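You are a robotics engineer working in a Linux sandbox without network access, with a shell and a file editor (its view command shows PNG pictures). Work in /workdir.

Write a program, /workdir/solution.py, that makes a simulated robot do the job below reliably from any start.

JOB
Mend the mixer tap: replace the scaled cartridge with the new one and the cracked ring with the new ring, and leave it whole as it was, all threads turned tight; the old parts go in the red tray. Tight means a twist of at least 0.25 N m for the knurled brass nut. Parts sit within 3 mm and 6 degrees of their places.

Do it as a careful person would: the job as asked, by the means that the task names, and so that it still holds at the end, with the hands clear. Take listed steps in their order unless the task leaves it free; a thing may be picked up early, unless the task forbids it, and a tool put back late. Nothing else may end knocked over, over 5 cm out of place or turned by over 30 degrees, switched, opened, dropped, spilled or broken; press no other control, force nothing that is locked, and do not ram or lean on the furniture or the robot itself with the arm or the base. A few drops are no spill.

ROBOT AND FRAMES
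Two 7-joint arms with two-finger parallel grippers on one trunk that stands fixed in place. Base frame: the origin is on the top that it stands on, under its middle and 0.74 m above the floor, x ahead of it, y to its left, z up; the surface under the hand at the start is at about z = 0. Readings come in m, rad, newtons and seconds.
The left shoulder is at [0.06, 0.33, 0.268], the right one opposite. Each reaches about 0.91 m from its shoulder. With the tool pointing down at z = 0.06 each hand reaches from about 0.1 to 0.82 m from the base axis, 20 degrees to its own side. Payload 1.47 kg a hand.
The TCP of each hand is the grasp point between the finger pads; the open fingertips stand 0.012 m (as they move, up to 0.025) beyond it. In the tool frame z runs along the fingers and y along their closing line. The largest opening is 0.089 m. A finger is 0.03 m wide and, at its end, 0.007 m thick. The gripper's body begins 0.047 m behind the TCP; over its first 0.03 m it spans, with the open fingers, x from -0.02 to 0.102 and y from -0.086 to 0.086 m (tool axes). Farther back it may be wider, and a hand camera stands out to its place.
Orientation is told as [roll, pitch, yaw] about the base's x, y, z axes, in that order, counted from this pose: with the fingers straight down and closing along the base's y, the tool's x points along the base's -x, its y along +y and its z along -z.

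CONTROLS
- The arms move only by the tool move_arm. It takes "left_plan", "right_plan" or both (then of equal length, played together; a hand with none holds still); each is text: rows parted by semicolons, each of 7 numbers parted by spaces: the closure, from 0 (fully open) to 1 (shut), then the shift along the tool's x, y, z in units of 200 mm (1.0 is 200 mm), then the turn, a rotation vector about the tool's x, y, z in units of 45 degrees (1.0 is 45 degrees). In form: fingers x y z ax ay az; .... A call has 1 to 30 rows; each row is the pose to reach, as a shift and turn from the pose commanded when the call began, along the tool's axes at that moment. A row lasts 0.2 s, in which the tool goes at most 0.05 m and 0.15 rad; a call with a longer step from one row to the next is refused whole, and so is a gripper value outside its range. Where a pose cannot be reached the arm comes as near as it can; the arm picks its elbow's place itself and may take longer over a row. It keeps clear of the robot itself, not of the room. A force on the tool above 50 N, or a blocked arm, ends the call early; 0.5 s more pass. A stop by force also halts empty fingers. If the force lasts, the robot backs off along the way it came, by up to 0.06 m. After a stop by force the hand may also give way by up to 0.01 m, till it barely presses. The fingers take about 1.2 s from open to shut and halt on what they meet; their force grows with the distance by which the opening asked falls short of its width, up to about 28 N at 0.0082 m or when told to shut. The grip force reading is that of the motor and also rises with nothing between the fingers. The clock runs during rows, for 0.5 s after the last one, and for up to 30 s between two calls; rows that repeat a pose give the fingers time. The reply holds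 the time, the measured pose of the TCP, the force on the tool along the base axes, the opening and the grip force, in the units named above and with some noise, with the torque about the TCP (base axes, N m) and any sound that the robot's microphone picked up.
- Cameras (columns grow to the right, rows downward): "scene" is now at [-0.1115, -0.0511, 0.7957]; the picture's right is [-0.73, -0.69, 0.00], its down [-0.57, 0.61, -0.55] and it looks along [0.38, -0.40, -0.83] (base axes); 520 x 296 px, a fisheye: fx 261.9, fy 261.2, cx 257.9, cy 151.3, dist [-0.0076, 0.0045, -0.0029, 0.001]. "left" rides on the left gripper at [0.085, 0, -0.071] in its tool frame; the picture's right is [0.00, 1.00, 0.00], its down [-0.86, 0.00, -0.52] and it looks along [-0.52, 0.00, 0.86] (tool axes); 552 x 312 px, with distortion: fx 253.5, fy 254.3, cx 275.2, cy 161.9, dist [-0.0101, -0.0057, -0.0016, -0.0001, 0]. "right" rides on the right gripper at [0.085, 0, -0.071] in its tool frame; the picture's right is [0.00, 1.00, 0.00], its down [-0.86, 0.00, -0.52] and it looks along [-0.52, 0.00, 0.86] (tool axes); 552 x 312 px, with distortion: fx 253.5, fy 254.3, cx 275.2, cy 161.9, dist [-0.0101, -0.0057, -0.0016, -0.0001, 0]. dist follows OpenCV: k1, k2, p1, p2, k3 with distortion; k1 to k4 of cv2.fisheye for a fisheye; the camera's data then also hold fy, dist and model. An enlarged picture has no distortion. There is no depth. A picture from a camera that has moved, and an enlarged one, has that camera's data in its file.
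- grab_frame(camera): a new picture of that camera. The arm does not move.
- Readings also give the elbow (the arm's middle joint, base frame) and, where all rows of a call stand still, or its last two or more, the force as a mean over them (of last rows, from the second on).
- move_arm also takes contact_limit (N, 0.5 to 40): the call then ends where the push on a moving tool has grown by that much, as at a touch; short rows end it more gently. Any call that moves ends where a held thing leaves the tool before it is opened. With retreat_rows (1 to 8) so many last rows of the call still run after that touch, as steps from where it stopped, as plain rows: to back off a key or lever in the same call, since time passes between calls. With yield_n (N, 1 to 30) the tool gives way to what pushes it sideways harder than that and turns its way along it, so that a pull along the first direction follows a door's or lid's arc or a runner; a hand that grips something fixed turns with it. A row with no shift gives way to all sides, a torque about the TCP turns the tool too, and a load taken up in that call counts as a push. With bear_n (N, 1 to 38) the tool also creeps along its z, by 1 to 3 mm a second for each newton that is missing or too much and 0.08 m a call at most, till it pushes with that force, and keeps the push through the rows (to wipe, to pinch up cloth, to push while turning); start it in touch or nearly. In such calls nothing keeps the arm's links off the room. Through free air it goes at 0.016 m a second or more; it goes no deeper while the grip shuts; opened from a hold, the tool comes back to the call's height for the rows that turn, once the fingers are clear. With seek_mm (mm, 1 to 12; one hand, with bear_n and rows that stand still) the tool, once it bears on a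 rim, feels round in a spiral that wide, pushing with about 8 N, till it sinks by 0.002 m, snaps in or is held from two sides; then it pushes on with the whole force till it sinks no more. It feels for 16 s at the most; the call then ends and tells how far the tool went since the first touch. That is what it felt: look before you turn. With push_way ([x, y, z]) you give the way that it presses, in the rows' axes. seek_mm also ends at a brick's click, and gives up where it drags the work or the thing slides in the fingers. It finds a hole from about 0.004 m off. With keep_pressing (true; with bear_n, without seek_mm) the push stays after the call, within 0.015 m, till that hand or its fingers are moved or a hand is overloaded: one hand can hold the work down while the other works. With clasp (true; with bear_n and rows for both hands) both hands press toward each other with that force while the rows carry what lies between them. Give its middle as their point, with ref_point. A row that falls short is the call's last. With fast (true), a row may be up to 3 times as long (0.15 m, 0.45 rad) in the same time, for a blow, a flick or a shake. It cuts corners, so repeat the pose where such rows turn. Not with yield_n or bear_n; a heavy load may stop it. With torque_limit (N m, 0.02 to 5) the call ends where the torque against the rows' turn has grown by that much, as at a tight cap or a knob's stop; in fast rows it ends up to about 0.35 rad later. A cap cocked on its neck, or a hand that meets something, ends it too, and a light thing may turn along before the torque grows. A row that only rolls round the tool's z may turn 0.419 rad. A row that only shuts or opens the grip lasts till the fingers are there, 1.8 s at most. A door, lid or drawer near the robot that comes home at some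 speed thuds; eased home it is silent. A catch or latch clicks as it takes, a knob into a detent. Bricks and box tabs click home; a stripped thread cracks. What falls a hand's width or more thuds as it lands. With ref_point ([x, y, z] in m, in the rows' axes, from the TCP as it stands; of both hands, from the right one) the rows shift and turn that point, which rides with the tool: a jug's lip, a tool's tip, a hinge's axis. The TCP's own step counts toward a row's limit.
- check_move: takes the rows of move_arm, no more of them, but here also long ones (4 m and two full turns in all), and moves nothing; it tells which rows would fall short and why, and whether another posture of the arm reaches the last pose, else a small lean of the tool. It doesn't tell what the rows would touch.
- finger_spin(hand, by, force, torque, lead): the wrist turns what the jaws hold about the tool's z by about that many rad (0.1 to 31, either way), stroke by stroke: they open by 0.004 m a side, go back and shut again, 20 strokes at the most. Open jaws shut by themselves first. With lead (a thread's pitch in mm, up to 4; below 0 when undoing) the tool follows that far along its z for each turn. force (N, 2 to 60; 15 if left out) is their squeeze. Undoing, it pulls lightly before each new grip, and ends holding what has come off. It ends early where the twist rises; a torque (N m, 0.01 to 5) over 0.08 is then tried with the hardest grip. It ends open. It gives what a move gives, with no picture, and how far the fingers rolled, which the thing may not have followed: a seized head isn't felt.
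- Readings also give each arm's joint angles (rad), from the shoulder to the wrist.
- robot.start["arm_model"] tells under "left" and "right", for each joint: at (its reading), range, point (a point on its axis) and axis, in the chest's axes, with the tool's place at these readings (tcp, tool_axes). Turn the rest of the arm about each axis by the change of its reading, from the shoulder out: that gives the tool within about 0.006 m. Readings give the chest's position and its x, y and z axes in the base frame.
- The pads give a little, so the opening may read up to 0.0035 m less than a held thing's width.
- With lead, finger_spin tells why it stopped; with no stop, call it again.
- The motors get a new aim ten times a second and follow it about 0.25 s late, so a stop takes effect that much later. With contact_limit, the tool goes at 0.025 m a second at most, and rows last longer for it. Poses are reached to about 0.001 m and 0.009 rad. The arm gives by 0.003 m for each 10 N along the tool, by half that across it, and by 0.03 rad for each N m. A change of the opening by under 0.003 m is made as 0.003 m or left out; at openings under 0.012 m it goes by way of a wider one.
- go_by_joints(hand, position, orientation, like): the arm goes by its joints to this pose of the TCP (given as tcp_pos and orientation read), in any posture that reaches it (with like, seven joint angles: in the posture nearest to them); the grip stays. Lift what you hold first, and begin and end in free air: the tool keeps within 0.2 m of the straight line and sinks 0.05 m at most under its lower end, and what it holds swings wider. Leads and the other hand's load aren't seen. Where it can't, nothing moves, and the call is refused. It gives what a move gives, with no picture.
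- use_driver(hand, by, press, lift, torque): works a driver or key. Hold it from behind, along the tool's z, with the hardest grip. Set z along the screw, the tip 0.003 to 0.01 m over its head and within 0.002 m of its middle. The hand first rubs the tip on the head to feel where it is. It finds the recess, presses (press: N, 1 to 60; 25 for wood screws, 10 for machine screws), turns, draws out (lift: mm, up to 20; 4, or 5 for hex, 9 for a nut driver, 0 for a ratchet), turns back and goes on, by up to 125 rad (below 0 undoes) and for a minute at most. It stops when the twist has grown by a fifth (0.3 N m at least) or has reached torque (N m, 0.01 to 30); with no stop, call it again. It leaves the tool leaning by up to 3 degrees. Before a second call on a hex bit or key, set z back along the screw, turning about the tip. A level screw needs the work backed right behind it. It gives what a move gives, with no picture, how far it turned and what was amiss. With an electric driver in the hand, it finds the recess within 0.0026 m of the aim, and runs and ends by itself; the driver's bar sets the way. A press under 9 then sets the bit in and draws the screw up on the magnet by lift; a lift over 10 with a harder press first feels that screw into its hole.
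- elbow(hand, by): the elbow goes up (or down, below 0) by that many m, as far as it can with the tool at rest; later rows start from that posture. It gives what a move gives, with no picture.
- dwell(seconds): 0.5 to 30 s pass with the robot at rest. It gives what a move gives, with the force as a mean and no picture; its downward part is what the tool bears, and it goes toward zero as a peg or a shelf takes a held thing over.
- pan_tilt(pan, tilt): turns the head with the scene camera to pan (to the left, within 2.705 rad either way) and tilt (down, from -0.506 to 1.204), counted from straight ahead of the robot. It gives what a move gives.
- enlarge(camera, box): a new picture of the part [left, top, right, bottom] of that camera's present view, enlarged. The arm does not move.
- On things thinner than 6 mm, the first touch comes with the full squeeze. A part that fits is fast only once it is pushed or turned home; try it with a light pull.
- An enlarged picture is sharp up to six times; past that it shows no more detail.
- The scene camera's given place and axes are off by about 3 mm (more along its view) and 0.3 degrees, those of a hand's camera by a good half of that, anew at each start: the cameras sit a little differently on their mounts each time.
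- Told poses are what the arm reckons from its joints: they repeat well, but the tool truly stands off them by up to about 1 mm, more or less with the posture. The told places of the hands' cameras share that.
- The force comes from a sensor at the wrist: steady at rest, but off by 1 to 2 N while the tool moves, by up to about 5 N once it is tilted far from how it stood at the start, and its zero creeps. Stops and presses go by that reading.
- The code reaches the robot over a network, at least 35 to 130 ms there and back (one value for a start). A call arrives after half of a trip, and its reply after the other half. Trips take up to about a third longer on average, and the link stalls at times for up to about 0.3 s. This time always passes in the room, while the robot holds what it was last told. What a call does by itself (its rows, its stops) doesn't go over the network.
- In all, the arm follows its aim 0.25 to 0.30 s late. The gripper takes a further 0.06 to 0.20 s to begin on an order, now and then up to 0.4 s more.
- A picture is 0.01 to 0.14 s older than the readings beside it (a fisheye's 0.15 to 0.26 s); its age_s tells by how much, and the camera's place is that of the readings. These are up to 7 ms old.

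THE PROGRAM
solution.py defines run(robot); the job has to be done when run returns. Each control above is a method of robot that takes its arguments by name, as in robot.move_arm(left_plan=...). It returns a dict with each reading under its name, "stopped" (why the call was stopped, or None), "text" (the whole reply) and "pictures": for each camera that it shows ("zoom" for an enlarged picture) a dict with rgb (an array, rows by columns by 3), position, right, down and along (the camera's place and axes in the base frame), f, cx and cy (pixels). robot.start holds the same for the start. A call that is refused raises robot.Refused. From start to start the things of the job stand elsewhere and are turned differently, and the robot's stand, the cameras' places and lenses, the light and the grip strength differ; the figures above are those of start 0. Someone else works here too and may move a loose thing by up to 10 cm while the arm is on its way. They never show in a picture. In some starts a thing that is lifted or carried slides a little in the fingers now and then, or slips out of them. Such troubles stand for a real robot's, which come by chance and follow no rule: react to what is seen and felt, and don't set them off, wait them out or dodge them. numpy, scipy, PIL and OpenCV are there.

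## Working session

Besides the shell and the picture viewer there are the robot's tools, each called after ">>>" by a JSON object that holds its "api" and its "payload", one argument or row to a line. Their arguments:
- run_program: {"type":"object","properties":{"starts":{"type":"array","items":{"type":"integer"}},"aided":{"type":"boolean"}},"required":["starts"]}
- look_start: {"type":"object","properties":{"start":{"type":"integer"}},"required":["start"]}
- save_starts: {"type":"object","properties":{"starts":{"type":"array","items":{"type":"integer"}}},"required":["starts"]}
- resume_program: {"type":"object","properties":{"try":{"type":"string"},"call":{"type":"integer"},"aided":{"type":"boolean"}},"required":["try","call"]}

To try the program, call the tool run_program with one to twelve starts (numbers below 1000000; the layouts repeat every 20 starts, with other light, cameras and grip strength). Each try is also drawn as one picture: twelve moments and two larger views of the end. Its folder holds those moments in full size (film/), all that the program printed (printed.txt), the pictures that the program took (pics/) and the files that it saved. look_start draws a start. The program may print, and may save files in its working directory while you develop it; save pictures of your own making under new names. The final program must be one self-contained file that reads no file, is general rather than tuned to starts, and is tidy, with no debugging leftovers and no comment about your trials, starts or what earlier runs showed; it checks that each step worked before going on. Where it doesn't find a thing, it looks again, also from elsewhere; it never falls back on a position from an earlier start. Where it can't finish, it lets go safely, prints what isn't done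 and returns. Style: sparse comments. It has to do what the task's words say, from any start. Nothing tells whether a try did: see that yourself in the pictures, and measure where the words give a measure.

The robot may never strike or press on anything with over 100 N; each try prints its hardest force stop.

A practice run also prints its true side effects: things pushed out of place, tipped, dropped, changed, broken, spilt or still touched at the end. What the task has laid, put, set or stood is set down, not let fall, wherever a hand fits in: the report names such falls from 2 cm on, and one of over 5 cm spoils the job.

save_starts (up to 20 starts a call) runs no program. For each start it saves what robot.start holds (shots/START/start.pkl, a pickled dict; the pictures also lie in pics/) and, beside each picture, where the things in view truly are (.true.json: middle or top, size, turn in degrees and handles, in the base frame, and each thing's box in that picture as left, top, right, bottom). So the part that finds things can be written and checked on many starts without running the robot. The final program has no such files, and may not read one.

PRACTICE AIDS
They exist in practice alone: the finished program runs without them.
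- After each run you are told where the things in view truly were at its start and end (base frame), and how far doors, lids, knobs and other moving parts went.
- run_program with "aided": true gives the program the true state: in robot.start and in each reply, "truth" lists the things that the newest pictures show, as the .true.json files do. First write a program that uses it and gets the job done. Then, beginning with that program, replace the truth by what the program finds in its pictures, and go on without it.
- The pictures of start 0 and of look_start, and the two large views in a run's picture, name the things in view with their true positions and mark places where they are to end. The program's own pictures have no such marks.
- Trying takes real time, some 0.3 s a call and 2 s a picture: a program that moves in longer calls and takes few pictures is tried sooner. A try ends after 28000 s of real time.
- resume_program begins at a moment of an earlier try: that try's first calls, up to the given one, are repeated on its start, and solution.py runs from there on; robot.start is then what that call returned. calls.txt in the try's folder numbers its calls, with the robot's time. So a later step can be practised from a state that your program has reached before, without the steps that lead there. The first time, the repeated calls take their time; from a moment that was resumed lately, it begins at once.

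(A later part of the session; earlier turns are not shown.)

```bash
cd /workdir; cat dev/p2.py
```

```text
def peaks(scores, places, count, apart):
    """The numbers of the best places that lie at least `apart` from each other."""
    scores, places, found = scores.ravel().copy(), places.reshape(scores.size, -1), []
    for _ in range(count):
        k = scores.argmax()
        found.append(k)
        scores[np.linalg.norm(places - places[k], axis=1) < apart] = -np.inf
    return found


def all_round(view, field, outline, yaw, places):
    """The support of the weaker two of an outline's four sides: a single straight edge gets none."""
    points, way = outline[:, :3], outline[:, 3:]
    sight = (places.mean(0) - view.place) @ about_z(yaw)
    normal = np.cross(way, sight)
    normal *= np.sign((normal * (points - points.mean(0))).sum(1))[:, None]
    side = np.round(bearing(normal.T) / (PI / 2)) % 4
    scores = [support(view, field, outline[side == k], yaw, places) for k in np.unique(side)]
    return np.sort(scores, 0)[:2].mean(0)


def scan(view, profile, tilt, places):
    """The likeliest poses of a turned shape among the places, in a whole picture."""
    field = cv2.GaussianBlur(view.edges(), (0, 0), 0.9)
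    draw, yaws = resting(profile, tilt), np.linspace(0, 2 * PI, 1 + int(31 * abs(np.sin(tilt))), endpoint=False)
    tiles = np.unique(places[:, :2] // 0.08, axis=0, return_inverse=True)[1].ravel()
    scores = np.zeros((len(yaws), len(places)))
    for tile in (tiles == k for k in range(tiles.max() + 1)):
        eye = 1000 * (view.place - places[tile].mean(0))
        scores[:, tile] = [all_round(view, field, draw(eye @ about_z(yaw))[::3], yaw, places[tile]) for yaw in yaws]
    return [Pose(places[k], yaws[scores[:, k].argmax()], scores[:, k].max(), tilt)
            for k in peaks(scores.max(0), places, 3, 0.025)]


def judge(view, profile, guess, reach, handle):
    """A guess of scan, refined and scored in a close-up."""
    turn = PI if handle else 0.25 * bool(guess.tilt % PI)
    pose = fit(view, resting(profile, guess.tilt, handle), guess, (reach, reach, 0), turn, step=0.0015)
    outline = resting(profile, pose.tilt)(1000 * (view.place - pose.place) @ about_z(pose.yaw))
    field = 1.5 * cv2.GaussianBlur(view.edges(), (0, 0), 1.2)
    pose.score = all_round(view, field, outline, pose.yaw, pose.place[None])[0]
    return pose


def tints(view, blur):
    """Log colour of a whole picture with the table's cast taken out."""
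    image = view.log_rgb(blur)
    image -= image.mean(2, keepdims=True)
    return image - np.median(image[:len(image) * 6 // 10].reshape(-1, 3), 0)


def dot_hints(view, z, count):
    """Places at the level z where a red spot lies beside a blue one."""
    r, g, b = np.moveaxis(tints(view, 0.7), 2, 0)
    red, blue = [c - ndi.median_filter(c, 15)
                 for c in (r - (g + b) / 2, b - (r + g) / 2)]
    near = np.ones((7, 7), np.uint8)
    score = cv2.GaussianBlur(np.minimum(cv2.dilate(red, near), cv2.dilate(blue, near)), (0, 0), 1.5)
    pixels = grid(*map(np.arange, score.shape))[..., ::-1].reshape(-1, 2)
    return [view.point(pixels[k], z) for k in peaks(score, pixels, count, 15) if score.flat[k] > 0.1]


def find_dots(view, guess, reach):
    """The lever's pose from the red and the blue dot on its top, or None."""
    cell, z = 0.0002, guess.place[2] + DOTS
    xy = guess.xy + grid(steps(reach, cell), steps(reach, cell))
    image, inside = view.level(view.picture["rgb"].astype(np.float32), xy, z)
    if inside.mean() < 0.1:
        return None
    image = cv2.GaussianBlur(image, (0, 0), 1)
    image /= np.median(image[inside] / (image[inside].mean(1, keepdims=True) + 1), 0) + 1e-3
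    r, g, b = np.moveaxis(image, 2, 0)
    spots = []
    for strength in (r - np.maximum(g, b), b - np.maximum(r, g)):
        strength = strength * inside
        nearby = ndi.maximum_filter(ndi.uniform_filter(strength, 11), 31)
        labels, count = ndi.label(ndi.binary_fill_holes(strength > np.maximum(0.45 * nearby, 12)))
        areas = np.bincount(labels.ravel()) * cell ** 2
        spots.append([xy[labels == k] for k in range(1, count + 1) if 32e-6 < areas[k] < 62e-6])
    for red in spots[0]:
        for blue in spots[1]:
            across = red.mean(0) - blue.mean(0)
            spread, axes = np.linalg.eigh(np.cov(red.T) + np.cov(blue.T))
            along = axes[:, 1] @ unit(bearing(across) - PI / 2)
            if 0.0054 < np.linalg.norm(across) < 0.0076 and abs(along) > 0.97 and spread[1] > 2.5 * spread[0]:
                middle = (red.mean(0) + blue.mean(0)) / 2
                return Pose(np.r_[middle, guess.place[2]], bearing(axes[:, 1] * along), 1.0)
    return None


def lug_yaw(view, foot):
    """The new cartridge's yaw from the blue that stands out beyond its barrel, or None."""
    yaws = np.radians(np.arange(0, 360, 2))
    ways, eye = unit(yaws - PI / 2).T, view.place - foot
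    shares = (eye[2] - np.linspace(0, 0.034, 9)) / (eye[2] - 0.027)
    rays = eye[:2] + np.multiply.outer(shares, 0.0173 * ways - eye[:2])
    beyond = np.linalg.norm(rays, axis=-1).min(0) > 0.016
    image = view.log_rgb(1.5)
    blue = view.level(image[..., 2] - image[..., 0], foot[:2] + 0.0173 * ways[None], foot[2] + 0.027)[0][0]
    lug = beyond & (blue > np.median(blue[beyond]) + 0.25)
    middle = unit(yaws[lug]).sum(1)
    return bearing(middle) if 6 <= lug.sum() <= 20 and np.linalg.norm(middle) > 0.9 * lug.sum() else None


# ---------------------------------------------------------------- the table

CELL = 0.004
CELLS = grid(np.arange(-0.1, 0.72, CELL), np.arange(-0.96, 0.72, CELL))
TRAY = np.array([0.08, 0.06])
TRAY_FLOOR = 0.004
PLATE = 0.016


def local(pose, xy):
    return (xy - pose.xy) @ about_z(pose.yaw)[:2, :2]


def outside(pose, xy, half, shift=(0, 0)):
    """How far points lie outside a rectangle that rides on the pose; below 0 within it."""
    return (np.abs(local(pose, xy) - shift) - half).max(-1)


def from_above(views, feature, z):
    """Each cell's least value among the views that show it; NaN where none does."""
    least = np.full(CELLS.shape[:2], np.nan, np.float32)
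    for view in views:
        image = feature(view).astype(np.float32)
        fingers = ndi.binary_dilation(view.fingers(), iterations=6)
        image[fingers] = np.nan
        values, inside = view.level(image, CELLS, z)
        least = np.fmin(least, np.where(inside, values, np.nan))
    return least


def redness(view):
    r, g, b = np.moveaxis(tints(view, 1), 2, 0)
    return np.clip((r - np.maximum(g, b) - 0.15) / 0.2, 0, 1)


def warmth(view):
    r, g, b = np.moveaxis(tints(view, 1.5), 2, 0)
    return np.clip(((r + g) / 2 - b) / 0.1, -0.6, 1.3) * (np.abs(r - g) < 0.15)


def busyness(view):
    image = view.log_rgb(1)
    slope = np.sqrt((cv2.Sobel(image, -1, 1, 0) ** 2 + cv2.Sobel(image, -1, 0, 1) ** 2).mean(2)) / 8
    sharp = (slope > max(0.022, 3.5 * np.median(slope))).astype(np.uint8)
    return cv2.morphologyEx(sharp, cv2.MORPH_CLOSE, cv2.getStructuringElement(cv2.MORPH_ELLIPSE, (13, 13)))


def best_contrast(values, inner, outer, yaws, allowed=True):
    """The pose at which the seen values under `inner` exceed those under `outer` the most."""
    seen = np.isfinite(values).astype(np.float32)
    values = np.nan_to_num(values)
    offsets = grid(steps(0.25, CELL), steps(0.25, CELL))
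    best = Pose(np.zeros(3), 0.0, -np.inf)
    for yaw in yaws:
        means, enough = [], allowed
        for region in (inner, outer):
            kernel = region(local(Pose(np.zeros(3), yaw), offsets)).astype(np.float32)
            kernel /= kernel.sum()
            total, share = [cv2.filter2D(a, -1, kernel, borderType=cv2.BORDER_CONSTANT)
                            for a in (values, seen)]
            means.append(total / (0.9 * share + 0.1))
            enough = enough & (share > 0.45)
        scores = np.where(enough, means[0] - means[1], -np.inf)
        k = np.unravel_index(scores.argmax(), scores.shape)
        if scores[k] > best.score:
            best = Pose(np.r_[CELLS[k], 0], yaw, scores[k])
    return best


def find_tray(values, least):
    def band(a, b):
        return lambda q: np.abs((np.abs(q) - TRAY).max(-1) - (a + b) / 2) < (b - a) / 2
    tray = best_contrast(values, band(-0.022, 0), band(0, 0.016), np.radians(np.arange(0, 180, 4)))
    return tray if tray.score > least else None


def find_leaflet(values):
    """The middle of the leaflet's front edge, with yaw pointing to its back."""
    def strip(a, b):
        return lambda q: (q[..., 0] > a) & (q[..., 0] < b) & (np.abs(q[..., 1]) < 0.21)

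    def around(q):
        beside = (np.abs(q[..., 0] - 0.01) < 0.03) & (np.abs(np.abs(q[..., 1]) - 0.235) < 0.025)
        return strip(-0.025, 0)(q) | beside

    edge = best_contrast(values, strip(0, 0.08), around, np.radians(np.arange(-30, 31, 2)),
                         CELLS[..., 0] < 0.64)
    return edge if edge.score > 0.6 else None


class Table:
    """What stands on the table, as far as the hand has to keep clear of it."""

    def __init__(self, views, tap):
        self.tap = tap
        red, warm = from_above(views, redness, 0.02), from_above(views, warmth, 0.006)
        busy = from_above(views, busyness, 0)
        self.red_tray, self.parts_tray = find_tray(red, 0.6), find_tray(warm, 0.35)
        self.taken = np.isnan(busy) | (busy > 0.5)
        printed = np.where(ndi.binary_dilation(red > 0.3, iterations=5), 0 * busy, warm + busy)
        if self.parts_tray:
            printed[outside(self.parts_tray, CELLS, TRAY) < 0.01] = 0
        self.leaflet = find_leaflet(printed)

    def floor(self, xy):
        level = PLATE * (outside(self.tap, xy, (0.085, 0.06), (0.04, 0)) < 0)
        for tray in filter(None, (self.red_tray, self.parts_tray)):
            level = np.maximum(level, TRAY_FLOOR * (outside(tray, xy, TRAY) < 0))
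        return level

    def before_leaflet(self, xy):
        return -local(self.leaflet, xy)[..., 0] if self.leaflet else 1 + 0 * xy[..., 0]

    def heights(self, parts, column):
        height = self.floor(CELLS)

        def raise_to(cells, z):
            np.maximum(height, np.where(cells, z, 0), out=height)

        for post, r in (((0.06, 0.33), 0.08), ((0.06, -0.33), 0.08), ((-0.05, 0), 0.1)):
            raise_to(np.linalg.norm(CELLS - post, axis=-1) < r, 0.5)
        for tray, rim in ((self.red_tray, 0.025), (self.parts_tray, 0.011)):
            if tray:
                raise_to(np.abs(outside(tray, CELLS, TRAY) + 0.002) < 0.005, rim)
        if self.leaflet:
            raise_to(outside(self.leaflet, CELLS, (0.11, 0.23), (0.1, 0)) < 0,
                     np.minimum(0.27, 0.02 - 2 * self.before_leaflet(CELLS)))
        raise_to(outside(self.tap, CELLS, (0.09, 0.014), (0.085, 0)) < 0, 0.085)
        raise_to(np.linalg.norm(CELLS - self.tap.xy, axis=-1) < 0.029, column)
        for part in parts:
            for a, r in part.footprint:
                middle = part.pose.xy + a * unit(part.pose.yaw)
                raise_to(np.linalg.norm(CELLS - middle, axis=-1) < r, part.pose.place[2] + part.height)
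        return height


def hand_discs(z, gap, pitch=0.0):
    """The hand from above as discs: ahead, to the left, radius, and how low they reach."""
    discs = [(-0.07, 0, 0.04, 0.04), (0, 0, 0.075, 0.1)]
    for side in (-1, 1):
        discs += [(a, side * (gap / 2 + 0.005), 0.007, -0.022) for a in (-0.01, 0, 0.01)]
        discs += [(0, side * (gap / 2 + 0.014), 0.018, 0), (0, side * 0.05, 0.04, 0.03)]
    if pitch:
        discs += [(0, 0, 0.07, 0.2), (0, 0, 0.08, 0.3)]
    c, s = np.cos(pitch), np.sin(pitch)
    return [(c * ahead + s * back, left, r, z + c * back - s * ahead - r * abs(s)) for ahead, left, r, back in discs]


def room(height, discs, xy, yaws):
    """The least distance between the discs and anything as high as they, by yaw and place."""
    least = np.full((len(yaws), len(xy)), 0.06)
    for z in {disc[3] for disc in discs}:
        free = ndi.distance_transform_edt(height < max(z - 0.002, 0.006)) * CELL
        for ahead, left, r, _ in (disc for disc in discs if disc[3] == z):
            for k, yaw in enumerate(yaws):
                cell = (xy + ahead * unit(yaw) + left * unit(yaw + PI / 2) - CELLS[0, 0]) / CELL
                least[k] = np.minimum(least[k], ndi.map_coordinates(free, cell.T, order=1, mode="nearest") - r)
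    return least
```

```bash
cd /workdir; cat dev/p3.py dev/p5.py
```

```text
# ---------------------------------------------------------------- the arms

CRUISE = 0.2


class Arm:
    def __init__(self, robot, hand):
        self.robot, self.hand = robot, hand
        self.side = 1 if hand == "left" else -1
        self.shoulder = np.array([0.06, 0.33 * self.side])
        self.closure = self.load = 0.0
        self.fix, self.calibrated = np.zeros(6), False
        self.take_over(robot.start)
        self.lens = robot.start["pictures"][hand]
        camera = View(self.lens)
        self.mount = self.R.T @ (camera.place - self.place), self.R.T @ camera.axes

    def take_over(self, reply):
        self.reply = reply
        self.place, self.R = self.tcp, self.axes

    def reading(self, name):
        return np.array(self.reply[f"{self.hand}_{name}"], float)

    @property
    def tcp(self):
        return self.reading("tcp_pos")

    @property
    def axes(self):
        return Rotation.from_euler("xyz", self.reading("orientation")).as_matrix() @ DOWN

    @property
    def yaw(self):
        return yaw_of(self.R)

    @property
    def gap(self):
        return float(self.reading("finger_gap"))

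    @property
    def push(self):
        return self.reading("contact_force")[2]

    @property
    def twist(self):
        return self.reading("moment")[2]

    def distance(self, xy):
        return np.linalg.norm(xy - self.shoulder, axis=-1)

    def azimuth(self, place):
        return bearing((np.asarray(place)[..., :2] - self.shoulder).T)

    def ease(self, xy, yaw):
        """How far the wrist stays from its end stop, where the camera faces the shoulder."""
        return np.abs(wrap(yaw - self.azimuth(xy)))

    def strained(self, xy, yaw, pitch):
        """Whether the pitched tool puts the wrist too near the shoulder or too far from it."""
        wrist = xy + 0.25 * np.sin(pitch) * np.moveaxis(unit(yaw), 0, -1)
        return (np.abs(self.distance(wrist) - 0.44) > 0.17) & (pitch != 0)

    def winding(self, place, yaw):
        """How far the wrist has to turn for the pose, without passing its end stop."""
        wound = PI + self.side * self.reading("joint angles")[6]
        wound += wrap(self.yaw - self.azimuth(self.place) - wound)
        return (yaw - self.azimuth(place)) % (2 * PI) - wound

    def go(self, *places, yaw=None, pitch=0.0, gap=None, step=0.045, rest=1, **options):
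        """Moves in straight lines through the places; returns whether the move was stopped."""
        corners = np.array([self.place, *places], float)
        marks = np.cumsum(np.r_[0, np.linalg.norm(np.diff(corners, axis=0), axis=1) + 1e-6])
        share = np.linspace(0, 1, 300)
        path = np.array([np.interp(share * marks[-1], marks, axis) for axis in corners.T]).T
        turn, lean = 0 * share, np.zeros(3)
        if yaw is not None:
            turn = share * self.winding(path[-1], yaw) + np.unwrap(self.azimuth(path)) - self.azimuth(path[0])
            rest_of_turn = self.R.T @ about_z(-turn[-1]) @ pointing_down(yaw, pitch)
            lean = Rotation.from_matrix(rest_of_turn).as_rotvec()
        if gap is not None:
            self.closure = float(np.clip(1 - gap / FULL_GAP, 0, 1))
        angle = np.abs(np.diff(turn)) + np.linalg.norm(lean) * share[1]
        rows = np.cumsum(np.r_[0, np.maximum(marks[-1] * share[1] / step, angle / 0.135) + 1e-9])
        ends = np.r_[np.linspace(0, rows[-1], int(np.ceil(rows[-1])) + 1)[1:], np.full(rest, rows[-1])]
        poses = [(np.array([np.interp(end, rows, axis) for axis in path.T]),
                  about_z(np.interp(end, rows, turn)) @ self.R
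                  @ Rotation.from_rotvec(np.interp(end, rows, share) * lean).as_matrix()) for end in ends]
        size = 30 if np.abs(turn).max() < 2.4 else 20
        return any(self.play(poses[k:k + size], options) for k in range(0, len(poses), size))

    def play(self, poses, options):
        rows = [[self.closure, *(self.R.T @ (place - self.place) / 0.2),
                 *(Rotation.from_matrix(self.R.T @ R).as_rotvec() / (PI / 4))] for place, R in poses]
        plan = ";".join(" ".join(f"{value:.5f}" for value in row) for row in rows)
        self.reply = self.robot.move_arm(**{self.hand + "_plan": plan}, **options)
        self.place, self.R = poses[-1]
        short = "out of reach" in self.reply["text"]
        if short or self.reply["stopped"] or "bear_n" in options or "yield_n" in options:
            self.take_over(self.reply)
        elif np.linalg.norm(self.reading("contact_force")) < 2:
            slack = Rotation.from_matrix(self.R.T @ self.axes).as_rotvec()
            self.place = self.place + 0.4 * (self.tcp - self.place)
            self.R = self.R @ Rotation.from_rotvec(0.4 * slack).as_matrix()
        stopped = self.reply["stopped"] or ""
        parted = "left the tool" in stopped
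        if self.load and (parted or self.gap < self.load - 0.005):
            raise Slipped("it slipped out of the fingers")
        if short:
            raise Miss(f"the {self.hand} hand cannot reach {np.round(poses[-1][0], 2)}")
        if stopped and not options and not parted:
            raise Miss(f"the {self.hand} hand was stopped on its way")
        return bool(stopped)

    def go_to_height(self, z, **options):
        return self.go([*self.place[:2], z], **options)

    def rise(self, by):
        z = self.tcp[2] + by
        if self.go_to_height(z, rest=0):
            self.go_to_height(z, rest=0)

    def aim(self, place, yaw):
        """Goes to the pose and takes out what the arm falls short of it."""
        self.go(place, yaw=yaw)
        if np.linalg.norm((self.tcp - place)[:2]) > 0.0006:
            self.go(place, yaw=yaw)

    def touch_down(self, z, force=4):
        return self.go_to_height(z, step=0.004, contact_limit=force)

    def set_gap(self, gap):
        self.load = 0.0
        self.go(gap=gap, rest=0)

    def spin(self, **options):
        self.load = 0.0
        self.take_over(self.robot.finger_spin(hand=self.hand, **options))
        self.closure = 1 - self.gap / FULL_GAP
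        return self.reply["stopped"] or ""

    def frame(self):
        return View(self.robot.grab_frame(camera=self.hand)["pictures"][self.hand], self.fix)

    def close_up(self, foot, radius, height):
        """An enlarged picture of an upright cylinder of space, or None if that is out of view."""
        right, down, along = (self.axes @ self.mount[1]).T
        whole = View(dict(self.lens, position=self.tcp + self.axes @ self.mount[0],
                          right=right, down=down, along=along), self.fix)
        rim = radius * unit(np.arange(12) * PI / 6).T
        pixels = whole.pixel([foot + [*xy, z] for xy in rim for z in (0, height)])
        size = self.lens["rgb"].shape[1::-1]
        low, high = np.clip(pixels.min(0), 0, size), np.clip(pixels.max(0), 0, size)
        if (high - low).min() < 8:
            return None
        half = np.maximum((high - low) / 2, 46)
        middle = np.clip((low + high) / 2, half, size - half)
        box = [int(v) for v in (*(middle - half), *(middle + half))]
        return View(self.robot.enlarge(camera=self.hand, box=box)["pictures"]["zoom"], self.fix)


def run(robot):
    job = Job(robot)
    try:
        job.work()
    except (Trouble, robot.Refused) as trouble:
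        job.give_up()
        left = [f"{step.__name__.replace('_', ' ')} ({part.name})" for step, part in job.steps]
        print(f"Stopped: {trouble}. Not done: {', '.join(left) or 'the last look'}.")
    else:
        print("The tap is mended, and the old parts are in the red tray.")
```

```bash
cd /workdir; sed -n 1,380p dev/p4.py
```

```text
# ---------------------------------------------------------------- the job

@dataclass(eq=False)
class Part:
    name: str
    outline: Callable
    profile: tuple          # (r, z) in mm, from its foot round to its top
    tilts: dict             # how it may come to rest, in groups that look alike, and the score that shows it
    radius: float
    height: float
    width: float            # where the fingers take it
    hold: float             # the TCP's height over its foot in the grip
    crown: float            # where fingertips meet it from above, over its foot
    seat: float             # its foot's height in the tap ...
    entry: float            # ... where it may first meet the tap
    guided: float           # ... and from where the tap guides it
    push: float = 0.0       # the force that the grip can push it on with, if it is a push fit
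    sides: int = 0          # how many ways the fingers can take it; 0 if round
    handle: tuple = ()
    pose: Pose = None       # where it stands when loose; a score of 0 means somewhere near there
    proud: float = 0.0      # how far over its seat it stands when in the tap

    @property
    def footprint(self):
        return [(0, self.radius), *self.handle]

    @property
    def opening(self):
        return self.width + (0.016 if self.height < 0.01 else 0.022)


LYING, LEANING = PI / 2, 0.4


def lever():
    return Part("lever", lever_outline, ((5.5, 0), (19, 0), (19, 22), (0, 24)),
                {(0,): 0.5, (PI, LYING, -LYING): 0.24},
                radius=0.019, height=0.028, width=0.038, hold=0.028, crown=0.0215,
                seat=0.133, entry=0.144, guided=0.141, push=15, sides=2,
                handle=((0.035, 0.012), (0.055, 0.012), (0.078, 0.012)))


def cover():
    return Part("cover", cover_outline, ((23.5, 0), (27, 0), (26.3, 31), (9, 36)),
                {(0, PI): 0.28, (LYING,): 0.22, (LEANING, PI - LEANING): 0.25},
                radius=0.027, height=0.036, width=0.054, hold=0.032, crown=0.036,
                seat=0.095, entry=0.124, guided=0.105, push=8)


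def nut():
    return Part("nut", nut_outline, ((20, 0), (23, 0), (23, 26), (11, 26)),
                {(0, PI): 0.42, (LYING,): 0.28, (LEANING, PI - LEANING): 0.33},
                radius=0.023, height=0.026, width=0.046, hold=0.028, crown=0.026,
                seat=0.098, entry=0.12, guided=0.108)


def ring(name):
    return Part(name, ring_outline, ((11, 0), (17, 0), (17, 8), (11, 8)), {(0,): 0.42, (LEANING,): 0.33},
                radius=0.017, height=0.008, width=0.034, hold=0.026, crown=0.008,
                seat=0.112, entry=0.122, guided=0.116)


def cartridge(name):
    profile = (0, 0), (15, 0), (15, 34), (10, 34), (10, 44), (5.3, 44), (5.3, 66), (0, 66)
    return Part(name, cartridge_outline, profile, {(0,): 0.21, (LYING,): 0.25},
                radius=0.019, height=0.066, width=0.009, hold=0.071, crown=0.066,
                seat=0.078, entry=0.107, guided=0.102, push=30, sides=4)


ALL_YAWS = np.arange(24) * PI / 12
LOOKOUTS = ((0.42, 0.22, -0.36), (0.24, 0.14, -0.22), (0.33, 0.4, -0.55), (0.35, 0.1, -0.2))
COLLAR = 0.107
HOVER = 0.115
CLEAR = 0.17
HIGH = 0.26
FINGERTIP = 0.025
SLANT = 0.65
TIGHT = 0.35


class Job:
    def __init__(self, robot):
        self.robot, self.arms = robot, (Arm(robot, "left"), Arm(robot, "right"))
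        self.lever, self.cover, self.nut = lever(), cover(), nut()
        self.old_ring, self.new_ring = ring("cracked ring"), ring("new ring")
        self.old_cartridge, self.new_cartridge = cartridge("scaled cartridge"), cartridge("new cartridge")
        self.stack = [self.old_cartridge, self.old_ring, self.nut, self.cover, self.lever]
        self.parts = self.stack + [self.new_cartridge, self.new_ring]
        self.steps = [(step, part) for step, parts in (
            (self.find_spare, (self.new_ring, self.new_cartridge)),
            (self.put_aside, (self.lever, self.cover, self.nut)),
            (self.discard, (self.old_ring, self.old_cartridge)),
            (self.fit_on, (self.new_cartridge, self.new_ring, self.nut, self.cover, self.lever))) for part in parts]
        self.arm = self.table = self.held = self.grip = self.bias = None
        self.vain_grips = []

    @property
    def tap(self):
        return self.table.tap

    def in_tap(self, part):
        return Pose(np.r_[self.tap.xy, part.seat + part.proud], self.tap.yaw)

    def summit(self):
        return max([COLLAR] + [part.seat + part.proud + part.height for part in self.stack])

    def standing(self):
        return [part for part in self.parts if part.pose and part.pose.score]

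    def lose(self, part, xy):
        """Notes that the part has to be looked for, from that place on."""
        self.stack = [other for other in self.stack if other is not part]
        self.held, part.pose, part.proud = None, Pose(np.r_[xy, 0]), 0.0

    # ---- getting about

    def survey(self):
        """Looks straight down from both hands till the tap and the trays are found."""
        views, top = [], None
        for arm in self.arms:
            arm.go_to_height(0.43, rest=0)
        for k, (x, left, right) in enumerate(LOOKOUTS):
            for arm, y in zip(self.arms, (left, right)):
                arm.go([x, y, 0.43], yaw=PI, pitch=0.545)
                views.append(arm.frame())
                top = top or self.spot_lever(arm, views[-1], self.lever.seat)
            if k and top:
                self.table = Table(views, Pose(np.r_[top.xy, 0], top.yaw))
                if self.table.red_tray and self.table.parts_tray:
                    return
        if not (top and self.table.red_tray):
            raise Trouble("the tap or the red tray is not in sight")

    def heights(self, xy=None, but=None):
        at_tap = xy is not None and np.linalg.norm(xy - self.tap.xy) < 0.02
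        return self.table.heights([part for part in self.standing() if part is not but],
                                  0.097 if at_tap else self.summit())

    def merit(self, xy, z, gap, yaws, but=None, pitch=0.0):
        """How well the hand fits in at each of the yaws; below 0 where it does not."""
        arm = self.arm
        clear = room(self.heights(xy, but), hand_discs(z, gap, pitch), xy[None], yaws)[:, 0]
        ease, turn = arm.ease(xy, yaws), np.abs([arm.winding(xy, yaw) for yaw in yaws])
        unfit = (ease < 0.35) | arm.strained(xy, yaws, pitch)
        return np.minimum(clear, 0.025) + 0.004 * np.minimum(ease, 1.2) - 0.0003 * turn - unfit

    def best_yaw(self, xy, z, gap):
        return ALL_YAWS[self.merit(xy, z, gap, ALL_YAWS).argmax()]

    def free_place(self, discs, pitches=()):
        """A place near the tap and a yaw that leave room for the discs, with the tool at these pitches."""
        arm, table, yaws = self.arm, self.table, ALL_YAWS[::2]
        places = CELLS[::3, ::3].reshape(-1, 2)
        places = places[(places[:, 0] > 0.16) & (table.before_leaflet(places) > 0.03) & (arm.distance(places) < 0.59)
                        & (np.minimum(*[other.distance(places) for other in self.arms]) > 0.25)
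                        & (np.linalg.norm(places - self.tap.xy, axis=1) < 0.38)]
        height = np.maximum(self.heights(), 0.025 * (table.taken | (table.floor(CELLS) > 0)))
        merit = np.minimum(room(height, discs, places, yaws), 0.022)
        merit -= 0.03 * np.linalg.norm(places - self.tap.xy, axis=1)
        merit -= 0.0007 * np.abs([arm.winding(places, yaw) for yaw in yaws])
        ease = arm.ease(places, yaws[:, None])
        merit -= np.abs(ease - 1.8) > 0.3 if pitches else ease < 0.8
        merit -= sum(arm.strained(places, yaws[:, None], pitch) for pitch in pitches)
        i, j = np.unravel_index(merit.argmax(), merit.shape)
        return places[j], yaws[i]

    def open_air(self, xy):
        """The nearest place that the hand can cruise to: within reach, between the trunk and the leaflet."""
        arm, leaflet = self.arm, self.table.leaflet
        xy = np.maximum(xy, [0.19, -np.inf])
        xy = arm.shoulder + (xy - arm.shoulder) * np.clip(1, 0.21 / arm.distance(xy), 0.65 / arm.distance(xy))
        return xy + min(0, self.table.before_leaflet(xy)) * unit(leaflet.yaw) if leaflet else xy

    def travel(self, xy, z, yaw, gap=None, pitch=0.0):
        """Goes over the things on the table, round the arm's own post."""
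        arm = self.arm
        here, hand = arm.place[:2], dict(yaw=yaw, pitch=pitch, gap=gap)
        if np.linalg.norm(xy - here) < 0.055 and abs(arm.winding(xy, yaw)) < 0.3:
            level = max(z, arm.place[2])
            arm.go([*here, level], [*xy, level], [*xy, z], rest=2, **hand)
            return
        a, b = self.open_air(here), self.open_air(xy)
        share = np.clip((arm.shoulder - a) @ (b - a) / ((b - a) @ (b - a) + 1e-9), 0, 1)
        level = max(CRUISE, self.summit() + 0.035)
        if arm.place[2] < level - 0.002:
            arm.go([*here, max(arm.place[2], CLEAR)], [*a, level], rest=0)
        level = max(level, arm.place[2])
        arm.go([*a, level], [*self.open_air(a + share * (b - a)), level], [*b, level], rest=0, **hand)
        arm.go([*b, max(z, CRUISE)], [*xy, max(z, CLEAR)], [*xy, z], rest=2, **hand)

    def withdraw(self, arm):
        xy, z = arm.place[:2], arm.place[2]
        inward = arm.shoulder + min(0.6, arm.distance(xy)) * unit(arm.azimuth(xy))
        if z < 0.33:
            arm.go([*xy, max(z, CRUISE)], [*inward, 0.33], rest=0)
        arm.go([0.3, 0.52 * arm.side, 0.42], yaw=PI)

    def use_arm_for(self, *places):
        """Keeps the arm at work if it reaches the places with ease, else takes the nearer."""
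        def stretch(arm):
            return max(arm.distance(xy) for xy in (self.tap.xy, *places))

        arm = self.arm if self.arm and stretch(self.arm) < 0.65 else min(self.arms, key=stretch)
        if arm is not self.arm:
            self.withdraw(next(other for other in self.arms if other is not arm))
            self.arm = arm
        if not arm.calibrated:
            self.calibrate()

    # ---- seeing and feeling

    def spot_lever(self, arm, view, z):
        for xy in dot_hints(view, z + DOTS, 3):
            guess = Pose(np.r_[xy, z])
            near = arm.close_up(guess.place, 0.03, 0.03)
            pose = near and find_dots(near, guess, 0.03)
            if pose:
                return pose
        return None

    def measure(self, part, guess, reach, view=None):
        """The part's pose from a close-up, if it stands within `reach` of the guess; None is the bare tap."""
        radius, height = (part.radius, part.height) if part else (0.019, 0)
        view = view or self.arm.close_up(guess.place, radius + reach + 0.003, height)
        if view is None:
            return None
        if part is self.lever:
            return find_dots(view, guess, reach + 0.01)
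        outline = collar_outline if not part else stem_outline if part.sides and part in self.stack else part.outline
        pose = fit(view, outline, guess, (reach, reach, 0), 0.15 if not part or part.sides else 0)
        return pose if pose.score > 0.11 + 4 * reach else None

    def tap_top(self):
        """The tap's topmost part and its pose; None stands for the collar."""
        if self.stack:
            return self.stack[-1], self.in_tap(self.stack[-1])
        return None, Pose(np.r_[self.tap.xy, COLLAR], self.tap.yaw)

    def sight_plate(self, reach):
        """Finds the tap by its base plate; it may have been turned or pushed."""
        middle = self.tap.xy + 0.04 * unit(self.tap.yaw)
        yaw = self.best_yaw(middle, 0.25, FULL_GAP)
        self.travel(self.open_air(middle + 0.03 * unit(yaw)), 0.25, yaw, None if self.held else FULL_GAP)
        pose = fit(self.arm.frame(), plate_outline, self.tap, (reach, reach, 0), 0.5, step=0.003)
        if pose.score > 0.16:
            self.table.tap = pose

    def sight_tap(self, yaw):
        """Hovers by the tap, so that nothing held hides it, and finds its topmost part anew."""
        held = self.held
        z = self.summit() + (held.hold + 0.024 if held else 0.04)
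        aside = np.array([0.03, 0.04 * bool(held.handle)] if held else [0, 0])
        for turn, reach in ((0, 0.007), (0, 0.02), (1.2, 0.01)):
            yaw += turn * np.sign(wrap(yaw - self.arm.azimuth(self.tap.xy)))
            if turn:
                self.sight_plate(0.11)
            self.travel(self.tap.xy + turned(aside, yaw), z, yaw, None if held else FULL_GAP)
            top, guess = self.tap_top()
            pose = self.measure(top, guess, reach)
            if pose and top and top.proud:
                return pose
            if pose:
                keyed = not top or top is self.lever
                self.table.tap = Pose(np.r_[pose.xy, 0], pose.yaw if keyed else self.tap.yaw)
                return Pose(pose.place, self.tap.yaw, pose.score)
        if top and top.proud:
            return guess
        raise Miss("the tap does not look as it should")

    def sight_red_tray(self, yaw):
        tray = self.table.red_tray
        self.travel(self.open_air(tray.xy - 0.02 * unit(yaw)), CRUISE, yaw, None if self.held else FULL_GAP)
        self.table.red_tray = find_tray(from_above([self.arm.frame()], redness, 0.02), 0.6) or tray
        return self.table.red_tray

    def calibrate(self):
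        """Finds the camera's true mounting from views of the tap all round."""
        arm, sights = self.arm, []
        top, guess = self.tap_top()
        level = guess.place[2] + (DOTS if top is self.lever else top.crown if top else 0)
        turns = [0.6, 1.9, 3.2, 4.5, 5.7]
        if abs(arm.winding(self.tap.xy, arm.azimuth(self.tap.xy) + turns[0])) > PI:
            turns.reverse()
        for turn, z in zip(turns, (0.235, 0.2, 0.235, 0.2, 0.2)):
            self.travel(self.tap.xy, z, arm.azimuth(self.tap.xy) + turn, FULL_GAP)
            view = arm.close_up(np.r_[self.tap.xy, level - 0.026], 0.042, 0.03)
            pose = view and self.measure(top, guess, 0.012, view)
            if pose:
                sights.append((view.picture, view.pixel([*pose.xy, level])))
        if len(sights) < 3:
            self.sight_plate(0.11)
            raise Miss("the tap cannot be seen well enough")

        def misfit(x):
            misses = [View(picture, x[:6]).point(pixel, level) - x[6:] for picture, pixel in sights]
            return np.r_[np.ravel(misses) / 0.0002, x[:3] / 0.002, x[3:6] / 0.003]

        x = least_squares(misfit, np.r_[arm.fix, self.tap.xy], x_scale=0.001).x
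        arm.fix, arm.calibrated = x[:6], True
        self.table.tap = Pose(np.r_[x[6:], 0], self.tap.yaw)

    def feel_for(self, part, margin, force=0):
        """Finds by a touch from above, or a push of that force, whether and how high the part sits in the tap."""
        arm = self.arm
        seated = part.seat + part.crown + FINGERTIP
        near = np.linalg.norm(arm.place[:2] - self.tap.xy) < 0.02
        self.travel(self.tap.xy, seated + margin, arm.yaw if near else self.best_yaw(self.tap.xy, seated, 0))
        arm.set_gap(0 if part.sides else 0.026)
        touched = arm.touch_down(seated - 0.005) and arm.tcp[2] > seated - 0.003
        for _ in range(2 if touched and force else 0):
            arm.go(rest=8, bear_n=force, yield_n=3)
            snapped = "snap" in arm.reply["text"]
            arm.rise(0.01)
            arm.aim([*self.tap.xy, arm.place[2]], arm.yaw)
            arm.touch_down(seated - 0.005)
            if snapped:
                break
        proud = arm.tcp[2] - seated
        arm.rise(0.02)
        if proud < -0.0025:
            return False
        part.pose, part.proud = None, proud if proud > 0.002 else 0.0
        self.stack.append(part)
        return True

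    # ---- finding loose parts

    def search(self, part):
        """Looks for a loose part round about where it was, from several sides, then again less strictly."""
        middle = part.pose.xy
        for strictness, away, turn, tilts in product((1, 0.7), (0, 0.2), (PI, PI / 2, -PI / 2, 0.6), part.tilts):
            with suppress(Miss):
                xy = middle + away * unit(self.arm.azimuth(middle) + turn)
                pose = self.look_out(part, tilts, strictness * part.tilts[tilts], xy, turn)
                if pose:
                    return pose
        raise Trouble(f"the {part.name} is not to be found")

    def look_out(self, part, tilts, least, xy, turn):
        over = self.open_air(xy)
        self.travel(over, 0.235, self.arm.azimuth(over) + turn, FULL_GAP)
        guesses = [guess for guess in self.candidates(part, tilts, xy) if guess.score > 0.8 * least]
        while guesses:
            alike = [guess for guess in guesses if np.linalg.norm(guess.xy - guesses[0].xy) < 0.04]
            guesses = [guess for guess in guesses if guess not in alike]
            pose = self.confirm(part, alike, turn)
            doubt = 0.07 * sum(np.linalg.norm(pose.xy - place) < 0.03 for place in self.vain_grips)
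            pose = pose.score > least + doubt and self.orient(part, pose)
            if pose:
                return pose
        return None

    def examine(self, part, guess, reach):
        if part is self.lever and not guess.tilt:
            return self.measure(part, guess, 0.015) or Pose(guess.place)
        extent = 0.085 if part.handle else max(part.radius, part.height / 2) + 0.01
        view = self.arm.close_up(guess.place, extent, max(part.height, 2 * part.radius * abs(np.sin(guess.tilt))))
        return judge(view, part.profile, guess, reach, bool(part.handle)) if view else Pose(guess.place)

    def candidates(self, part, tilts, xy):
        """Poses round xy that look like the part from where the hand is, the best first."""
        arm, view = self.arm, self.arm.frame()
        if part is self.lever and tilts == (0,):
            pose = self.spot_lever(arm, view, 0)
            return [Pose(np.r_[pose.xy, self.table.floor(pose.xy)], pose.yaw, pose.score)] if pose else []
        places = xy + grid(steps(0.17, 0.002), steps(0.17, 0.002)).reshape(-1, 2)
        places = places[self.table.before_leaflet(places) > -0.01]
        for known in [self.tap] + [other.pose for other in self.standing()]:
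            places = places[np.linalg.norm(places - known.xy, axis=1) > 0.028]
        if not len(places):
            return []
        places = np.c_[places, self.table.floor(places) * (LEANING not in tilts)]
        poses = [self.examine(part, guess, 0.005) for tilt in tilts for guess in scan(view, part.profile, tilt, places)]
        return sorted(poses, key=lambda pose: -pose.score)

    def confirm(self, part, guesses, turn):
        """Looks at a place from another side, where only the true one of the guesses still fits."""
        arm, xy = self.arm, self.open_air(guesses[0].xy)
```

```bash
cd /workdir; sed -n 380,760p dev/p4.py
```

```text
        arm, xy = self.arm, self.open_air(guesses[0].xy)
        self.travel(xy, CRUISE, arm.azimuth(xy) + turn + 1.4 * np.sign(turn))
        poses = [self.examine(part, guess, 0.002) for guess in guesses]
        for guess, pose in zip(guesses, poses):
            pose.score = (guess.score + 2 * pose.score) / 3
        return max(poses, key=lambda pose: pose.score)

    def orient(self, part, guess):
        """Finds what a first look does not tell: how a cartridge is turned, and which end of a cup is its top."""
        arm, yaw = self.arm, self.arm.yaw
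        if guess.tilt == LYING and not part.sides:
            ends = [Pose(guess.place, guess.yaw + turn, tilt=LYING) for turn in (0, PI)]
            yaw = max((end.yaw for end in ends), key=lambda yaw: arm.ease(guess.xy, yaw))
            self.travel(self.open_air(guess.xy - 0.08 * unit(yaw)), CRUISE, yaw)
            view = arm.close_up(guess.place, part.radius + 0.01, 2 * part.radius)
            poses = [fit(view, resting(part.profile, LYING), end, (0.003, 0.003, 0), 0.15) for end in ends if view]
            return max(poses, key=lambda pose: pose.score, default=guess)
        if guess.tilt or part.sides < 4:
            return guess
        if part is self.new_cartridge:
            self.travel(self.open_air(guess.xy + 0.07 * unit(yaw)), CRUISE, yaw)
        view = arm.close_up(guess.place, part.radius + 0.008, part.height)
        if not view or part is self.old_cartridge:
            return view and fit(view, cartridge_outline, guess, (0.003, 0.003, 0), PI / 4)
        pose = fit(view, shoulder_outline, guess, (0.004, 0.004, 0))
        pose.yaw = lug_yaw(view, pose.place)
        return None if pose.yaw is None else pose

    def locate(self, part):
        """Finds a part that is not where it was, in the tap or on the table, and there stands it free."""
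        if not part.pose or part.pose.score:
            return
        self.use_arm_for(part.pose.xy)
        if np.linalg.norm(part.pose.xy - self.tap.xy) < 0.07 and self.feel_for(part, 0.06):
            return
        for rescues in range(8):
            pose = self.search(part)
            self.use_arm_for(pose.xy)
            if not pose.tilt and self.grasp(part, pose)[1] > -0.01 * rescues:
                part.pose = pose
                return
            self.lose(part, pose.xy)
            if not self.topple(part, pose):
                self.rescue(part, pose, rescues > 0)
        raise Trouble(f"the {part.name} cannot be stood up")

    def topple(self, part, pose):
        """Pushes a squat part that lies on its side over onto its foot; returns whether there was room for that."""
        if abs(pose.tilt) != LYING or part.height > 2 * part.radius:
            return False
        arm, way = self.arm, np.r_[np.sign(pose.tilt) * unit(pose.yaw), 0]
        start = pose.place - (part.height / 2 + 0.02) * way + [0, 0, 1.65 * part.radius + FINGERTIP]
        yaws = pose.yaw + ALL_YAWS[::6]
        merit = self.merit(start[:2], start[2], 0, yaws)
        if merit.max() < 0:
            return False
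        self.travel(start[:2], start[2] + 0.04, yaws[merit.argmax()], 0)
        blocked = arm.touch_down(start[2]) or arm.go(
            start + 0.015 * way, start + (part.height + 0.022) * way + [0, 0, 0.008], step=0.003, contact_limit=8)
        arm.rise(0.06)
        return not blocked

    def holds(self, part, pose, in_the_open):
        """Ways to take a part as it rests, the best first: place, yaw, pitch, and whether it is then tipped."""
        any_yaw = not (pose.tilt % PI or part.handle)
        half = part.height / 2 if pose.tilt == LYING else part.radius
        turns = ALL_YAWS[::2] if any_yaw else ALL_YAWS[6::12] if part.handle and pose.tilt % PI else (0, PI)
        ways, merits = [], []
        for pitch in (-SLANT, 0.0, SLANT):
            for turn in turns:
                yaw, tips = pose.yaw + turn, pitch < 0 and pose.tilt in (LYING, PI) and (any_yaw or not turn)
                place = pose.place + [*tips * (half - 0.029) * unit(yaw), 0.03 if pitch else 0.026]
                merit = self.merit(place[:2], place[2], 2 * part.radius + 0.02, np.array([yaw]), part, pitch)[0]
                ways.append((place, yaw, pitch, tips))
                merits.append(merit + 2 * (tips and (in_the_open or merit > -0.008)))
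        return [ways[k] for k in np.argsort(merits)[::-1]]

    def rescue(self, part, pose, in_the_open):
        """Takes a part that has fallen over or is hemmed in, and puts it in the open, tipped toward upright."""
        arm, gap = self.arm, 2 * part.radius + 0.02
        for place, yaw, pitch, tips in self.holds(part, pose, in_the_open)[:3]:
            back = pointing_down(yaw, pitch) @ [0, 0, -0.07]
            self.travel((place + back)[:2], HIGH, yaw, gap)
            arm.go(arm.place, yaw=yaw, pitch=pitch)
            arm.go(place + back, place, step=0.01, contact_limit=5)
            if np.linalg.norm(arm.tcp - place) < 0.016:
                arm.set_gap(0)
                if 0.75 * min(2 * part.radius, part.height) < arm.gap < 2 * part.radius + 0.002:
                    break
                arm.set_gap(gap)
            arm.go(arm.place + back, [*(place + back)[:2], HIGH])
        else:
            self.vain_grips.append(pose.xy)
            return
        self.held, self.grip, arm.load = part, Pose(np.array([0, 0, -0.03])), arm.gap
        last, reverse = pitch + tips * (1.95 if part.handle else PI / 2), 0 if tips else whole(yaw - pose.yaw, 2)
        pitches = [slant for slant in (-SLANT * bool(pose.tilt), last * np.cos(reverse)) if slant]
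        discs = [disc for slant in (0, *pitches) for disc in hand_discs(0.03, gap, slant)]
        xy, heading = self.free_place(discs + [(a, 0, 0.04, 0) for a in (-0.05, 0, 0.05)], pitches)
        arm.go(place + 0.5 * back + [0, 0, 0.01], [*(place + 0.5 * back)[:2], HIGH], rest=0)
        self.travel(xy, HIGH, heading + reverse, pitch=pitch)
        arm.go([*xy, 0.09], yaw=heading + reverse, pitch=last)
        arm.touch_down(0.038 if last > 1 else 0.02, 3)
        arm.set_gap(gap)
        self.lose(part, xy)
        away = arm.place + arm.R @ [0, 0, -0.1]
        arm.go(away, step=0.02, rest=0)
        arm.go([*away[:2], HIGH], rest=0)

    # ---- handling

    def grasp(self, part, pose):
        """The best yaw to take the part at, which also suits the tap, and how well the hand fits in."""
        turns = np.linspace(0, 2 * PI, part.sides or 24, endpoint=False)
        here = self.merit(pose.xy, pose.place[2] + part.hold, part.opening, pose.yaw + turns, part)
        there = self.merit(self.tap.xy, part.seat + part.hold, part.opening, self.tap.yaw + turns)
        merit = here + there - 0.1 * (here < 0)
        if part is self.new_cartridge:
            merit[1::2] += 0.01
        return pose.yaw + turns[merit.argmax()], here[merit.argmax()]

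    def pick(self, part, *then):
        """Takes the part from the tap or the table, with an arm that also reaches where it goes then."""
        self.locate(part)
        place = part.pose or self.in_tap(part)
        self.use_arm_for(place.xy, *then)
        arm, yaw = self.arm, self.grasp(part, place)[0]
        if part in self.stack:
            pose = self.sight_tap(yaw)
        else:
            self.travel(place.xy, place.place[2] + HOVER, yaw, part.opening)
            pose = self.measure(part, place, 0.008)
        if pose and part.sides:
            yaw = pose.yaw + whole(yaw - pose.yaw, part.sides)
        reached = pose and self.reach_round(part, pose, yaw)
        if reached and part is self.nut and part in self.stack:
            self.unscrew()
        elif reached:
            arm.set_gap(0)
        if not (reached and -0.004 < arm.gap - part.width < 0.002):
            arm.set_gap(part.opening)
            if part.pose or part.proud:
                self.lose(part, place.xy)
                self.vain_grips.append(place.xy)
            raise Miss(f"the fingers did not get the {part.name}")
        self.held, part.pose, arm.load = part, None, part.width
        if part in self.stack:
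            self.pull_off()

    def reach_round(self, part, pose, yaw):
        """Lowers the open fingers round the part and notes how it stands between them."""
        arm = self.arm
        above = pose.place[2] + part.height + 0.035
        self.travel(pose.xy, above, yaw, part.opening)
        if np.linalg.norm(arm.tcp[:2] - pose.xy) > 0.0006:
            arm.aim([*pose.xy, above], yaw)
        if arm.touch_down(pose.place[2] + part.hold, 6):
            return False
        view = arm.close_up(pose.place, part.radius + 0.006, part.height)
        pose = self.measure(part, pose, 0.003, view) or part.proud and pose
        if pose:
            frame = about_z(yaw_of(arm.axes))
            turn = whole(pose.yaw - yaw, 4) if part.sides == 4 else wrap(pose.yaw - yaw_of(arm.axes))
            self.grip = Pose((pose.place - arm.tcp) @ frame * [1, 0, 1], turn)
            free = pose if part in self.stack else fit(view, part.outline, pose, (0.003, 0.003, 0.003), step=0.0003)
            self.bias = (free.place - pose.place) @ frame
        return bool(pose)

    def unscrew(self):
        """Undoes the nut in long strokes till it follows a light pull."""
        arm = self.arm
        place, yaw = arm.place, arm.azimuth(arm.place) + 0.6
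        for _ in range(9):
            arm.set_gap(self.nut.opening)
            arm.aim(place, yaw)
            arm.set_gap(0)
            if not arm.go(place + [0, 0, 0.0016], yaw=yaw + 5, torque_limit=0.5):
                place = place + [0, 0, 0.0016]
            if all(self.follows(place + [0, 0, lift]) for lift in (0.003, 0.006)):
                return

    def follows(self, place):
        self.arm.go(place, rest=2)
        return self.arm.push > -3

    def pull_off(self):
        """Pulls the held part out of the tap, gently enough that the tap stays standing."""
        arm, part = self.arm, self.held
        start, weight = arm.tcp[2], 2.5
        for _ in range(25):
            arm.go(arm.place + [0, 0, 0.002], rest=0)
            risen = arm.tcp[2] - start
            if risen > 0.003 and arm.push > -weight:
                self.stack, part.proud = [other for other in self.stack if other is not part], 0.0
                return
            if risen > 0.008 and arm.push < -22:
                break
        arm.go_to_height(start, step=0.003)
        self.let_go()
        if part not in self.stack:
            self.lose(part, self.tap.xy)
        raise Miss(f"the {part.name} does not come off")

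    def check_grip(self):
        """Measures how the held part sits in the fingers now; it may have slid."""
        arm, part, grip = self.arm, self.held, self.grip
        yaw = yaw_of(arm.axes)
        guess = Pose(arm.tcp + about_z(yaw) @ grip.place, yaw + grip.yaw)
        view = arm.close_up(guess.place - [0, 0, 0.014], part.radius + 0.006, part.height + 0.02)
        pose = fit(view, part.outline, guess, (0.002, 0.002, 0), 0.25 if part.handle else 0)
        slid = fit(view, part.outline, Pose(guess.place - [0, 0, 0.006], pose.yaw), (0.004, 0.004, 0.012))
        slid.place = slid.place - about_z(yaw) @ self.bias
        if abs(slid.place[2] - guess.place[2]) > 0.0012 and slid.score > 1.1 * pose.score:
            pose = slid
        if pose.score > 0.12:
            self.grip = Pose((pose.place - arm.tcp) @ about_z(yaw), wrap(pose.yaw - yaw))

    def foot(self):
        return self.arm.tcp + about_z(self.arm.yaw) @ self.grip.place

    def let_go(self):
        self.arm.set_gap(self.held.opening)
        self.held = None

    def set_down(self, xy, yaw):
        arm, part = self.arm, self.held
        floor = self.table.floor(xy)
        self.travel(xy, floor + part.hold + 0.028, yaw)
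        self.check_grip()
        arm.touch_down(floor + 0.02, 3)
        guess = Pose(np.r_[self.foot()[:2], floor], yaw + self.grip.yaw)
        self.let_go()
        part.pose = guess
        arm.go_to_height(HOVER, rest=2)
        part.pose = self.measure(part, guess, 0.005) or guess
        if not part.pose.score:
            raise Miss(f"the {part.name} does not stand where it was put")

    def park(self):
        """Stands the held part on a free place near the tap."""
        part, ahead = self.held, np.cos(self.grip.yaw)
        discs = hand_discs(part.hold, part.opening) + [(a * ahead, 0, r, 0) for a, r in part.footprint]
        self.set_down(*self.free_place(discs))
        if part is self.new_cartridge:
            self.lose(part, part.pose.xy)

    def offer(self):
        """Lowers the held part into the tap, turned as it was there, till the tap guides it."""
        arm, part = self.arm, self.held
        for _ in range(2):
            self.sight_tap(self.tap.yaw - self.grip.yaw)
            self.check_grip()
            yaw = self.tap.yaw - self.grip.yaw
            xy, hang = self.tap.xy - turned(self.grip.xy, yaw), -self.grip.place[2]
            self.travel(xy, arm.place[2], yaw)
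            arm.aim([*xy, max(part.entry, self.summit()) + 0.005 + hang], yaw)
            arm.touch_down(part.seat + hang - 0.001)
            if self.foot()[2] > part.guided:
                self.check_grip()
            stuck = np.inf
            while part.guided < self.foot()[2] < stuck - 0.002:
                stuck = self.foot()[2]
                arm.go(rest=1, bear_n=9, seek_mm=3)
            if self.foot()[2] <= part.guided:
                self.table.tap = Pose(np.r_[self.foot()[:2], 0], self.tap.yaw)
                return
        raise Miss(f"the {part.name} does not go in")

    def push_in(self):
        arm, part = self.arm, self.held
        yaw = arm.yaw
        arm.go(rest=12, bear_n=part.push, yield_n=3)
        for turn in (0.06, -0.06, 0.12, -0.12) if part is self.new_cartridge else ():
            if self.foot()[2] > part.seat + 0.003:
                arm.go(arm.place, yaw=yaw + turn, rest=6, bear_n=part.push, yield_n=3)

    def screw_on(self):
        return any(self.arm.spin(by=30, lead=2, force=25, torque=0.1) and self.tighten() for _ in range(5))

    def tighten(self):
        """Turns the nut on in small steps; returns whether the wrist has felt that it is tight."""
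        arm, part = self.arm, self.nut
        yaw = arm.azimuth(arm.place) + 3.5
        arm.go(arm.place, yaw=yaw, gap=part.opening, rest=2)
        pose = self.measure(part, self.in_tap(part), 0.007)
        if not pose:
            return False
        self.table.tap = Pose(pose.place * [1, 1, 0], self.tap.yaw)
        arm.aim(pose.place + [0, 0, part.hold], yaw)
        slack, twists = arm.twist, [0.0]
        arm.set_gap(0)
        for _ in range(40):
            arm.go(arm.place, yaw=arm.yaw - (0.025 if max(twists) > 0.12 else 0.05))
            twists.append(arm.twist - slack)
            if max(twists) > 0.5 or sum(twist > TIGHT for twist in twists) > 5:
                return True
        return False

    # ---- the steps

    def find_spare(self, part):
        tray = self.table.parts_tray
        part.pose = part.pose or Pose(tray.place if tray else 2 * self.tap.place - self.table.red_tray.place)
        self.locate(part)

    def put_aside(self, part):
        self.pick(part)
        self.park()

    def discard(self, part):
        self.pick(part, self.table.red_tray.xy)
        arm, tray = self.arm, self.table.red_tray
        tray = self.sight_red_tray(self.best_yaw(tray.xy, TRAY_FLOOR + part.hold, part.opening))
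        way = unit(tray.yaw) * np.sign(unit(tray.yaw) @ (arm.shoulder - tray.xy))
        xy = tray.xy + (0.042 if part.sides else -0.005) * way
        self.set_down(xy, self.best_yaw(xy, TRAY_FLOOR + part.hold, part.opening))
        if outside(self.sight_red_tray(arm.yaw), part.pose.xy, TRAY) > -part.radius:
            raise Miss(f"the {part.name} is not in the red tray")

    def fit_on(self, part):
        self.locate(part)
        if part in self.stack:
            self.put_aside(part)
        if part.sides:
            self.sight_plate(0.006)
        self.pick(part)
        self.offer()
        tight = part is not self.nut or self.screw_on()
        if part.push:
            self.push_in()
        self.let_go()
        self.lose(part, self.tap.xy)
        if not self.feel_for(part, part.guided - part.seat + 0.005, 38 if part.push else 0) or part.proud or not tight:
            raise Miss(f"the {part.name} is not home")

    def persist(self, step, part):
        for tries_left in range(6, -1, -1):
            try:
                if self.held:
                    self.pull_off()
                    self.park()
                return step(part)
            except (Miss, self.robot.Refused) as miss:
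                if isinstance(miss, Slipped):
                    self.lose(part, self.arm.place[:2])
                    self.arm.set_gap(2 * part.radius + 0.02)
                if not tries_left:
                    raise

    def work(self):
        self.survey()
        while self.steps:
            self.persist(*self.steps[0])
            self.steps.pop(0)
        self.sight_tap(self.arm.yaw)
        self.withdraw(self.arm)

    def give_up(self):
        """Puts down what is held, where it is if there is no better way, and takes the hand away."""
        def put_away():
            self.pull_off()
            self.park()

        def put_straight_down():
            self.arm.touch_down(0.02)
            self.let_go()

        for way in (put_away, put_straight_down):
            with suppress(Trouble, self.robot.Refused):
                if self.held:
                    way()
        with suppress(Trouble, self.robot.Refused):
            if self.arm:
                self.withdraw(self.arm)
```

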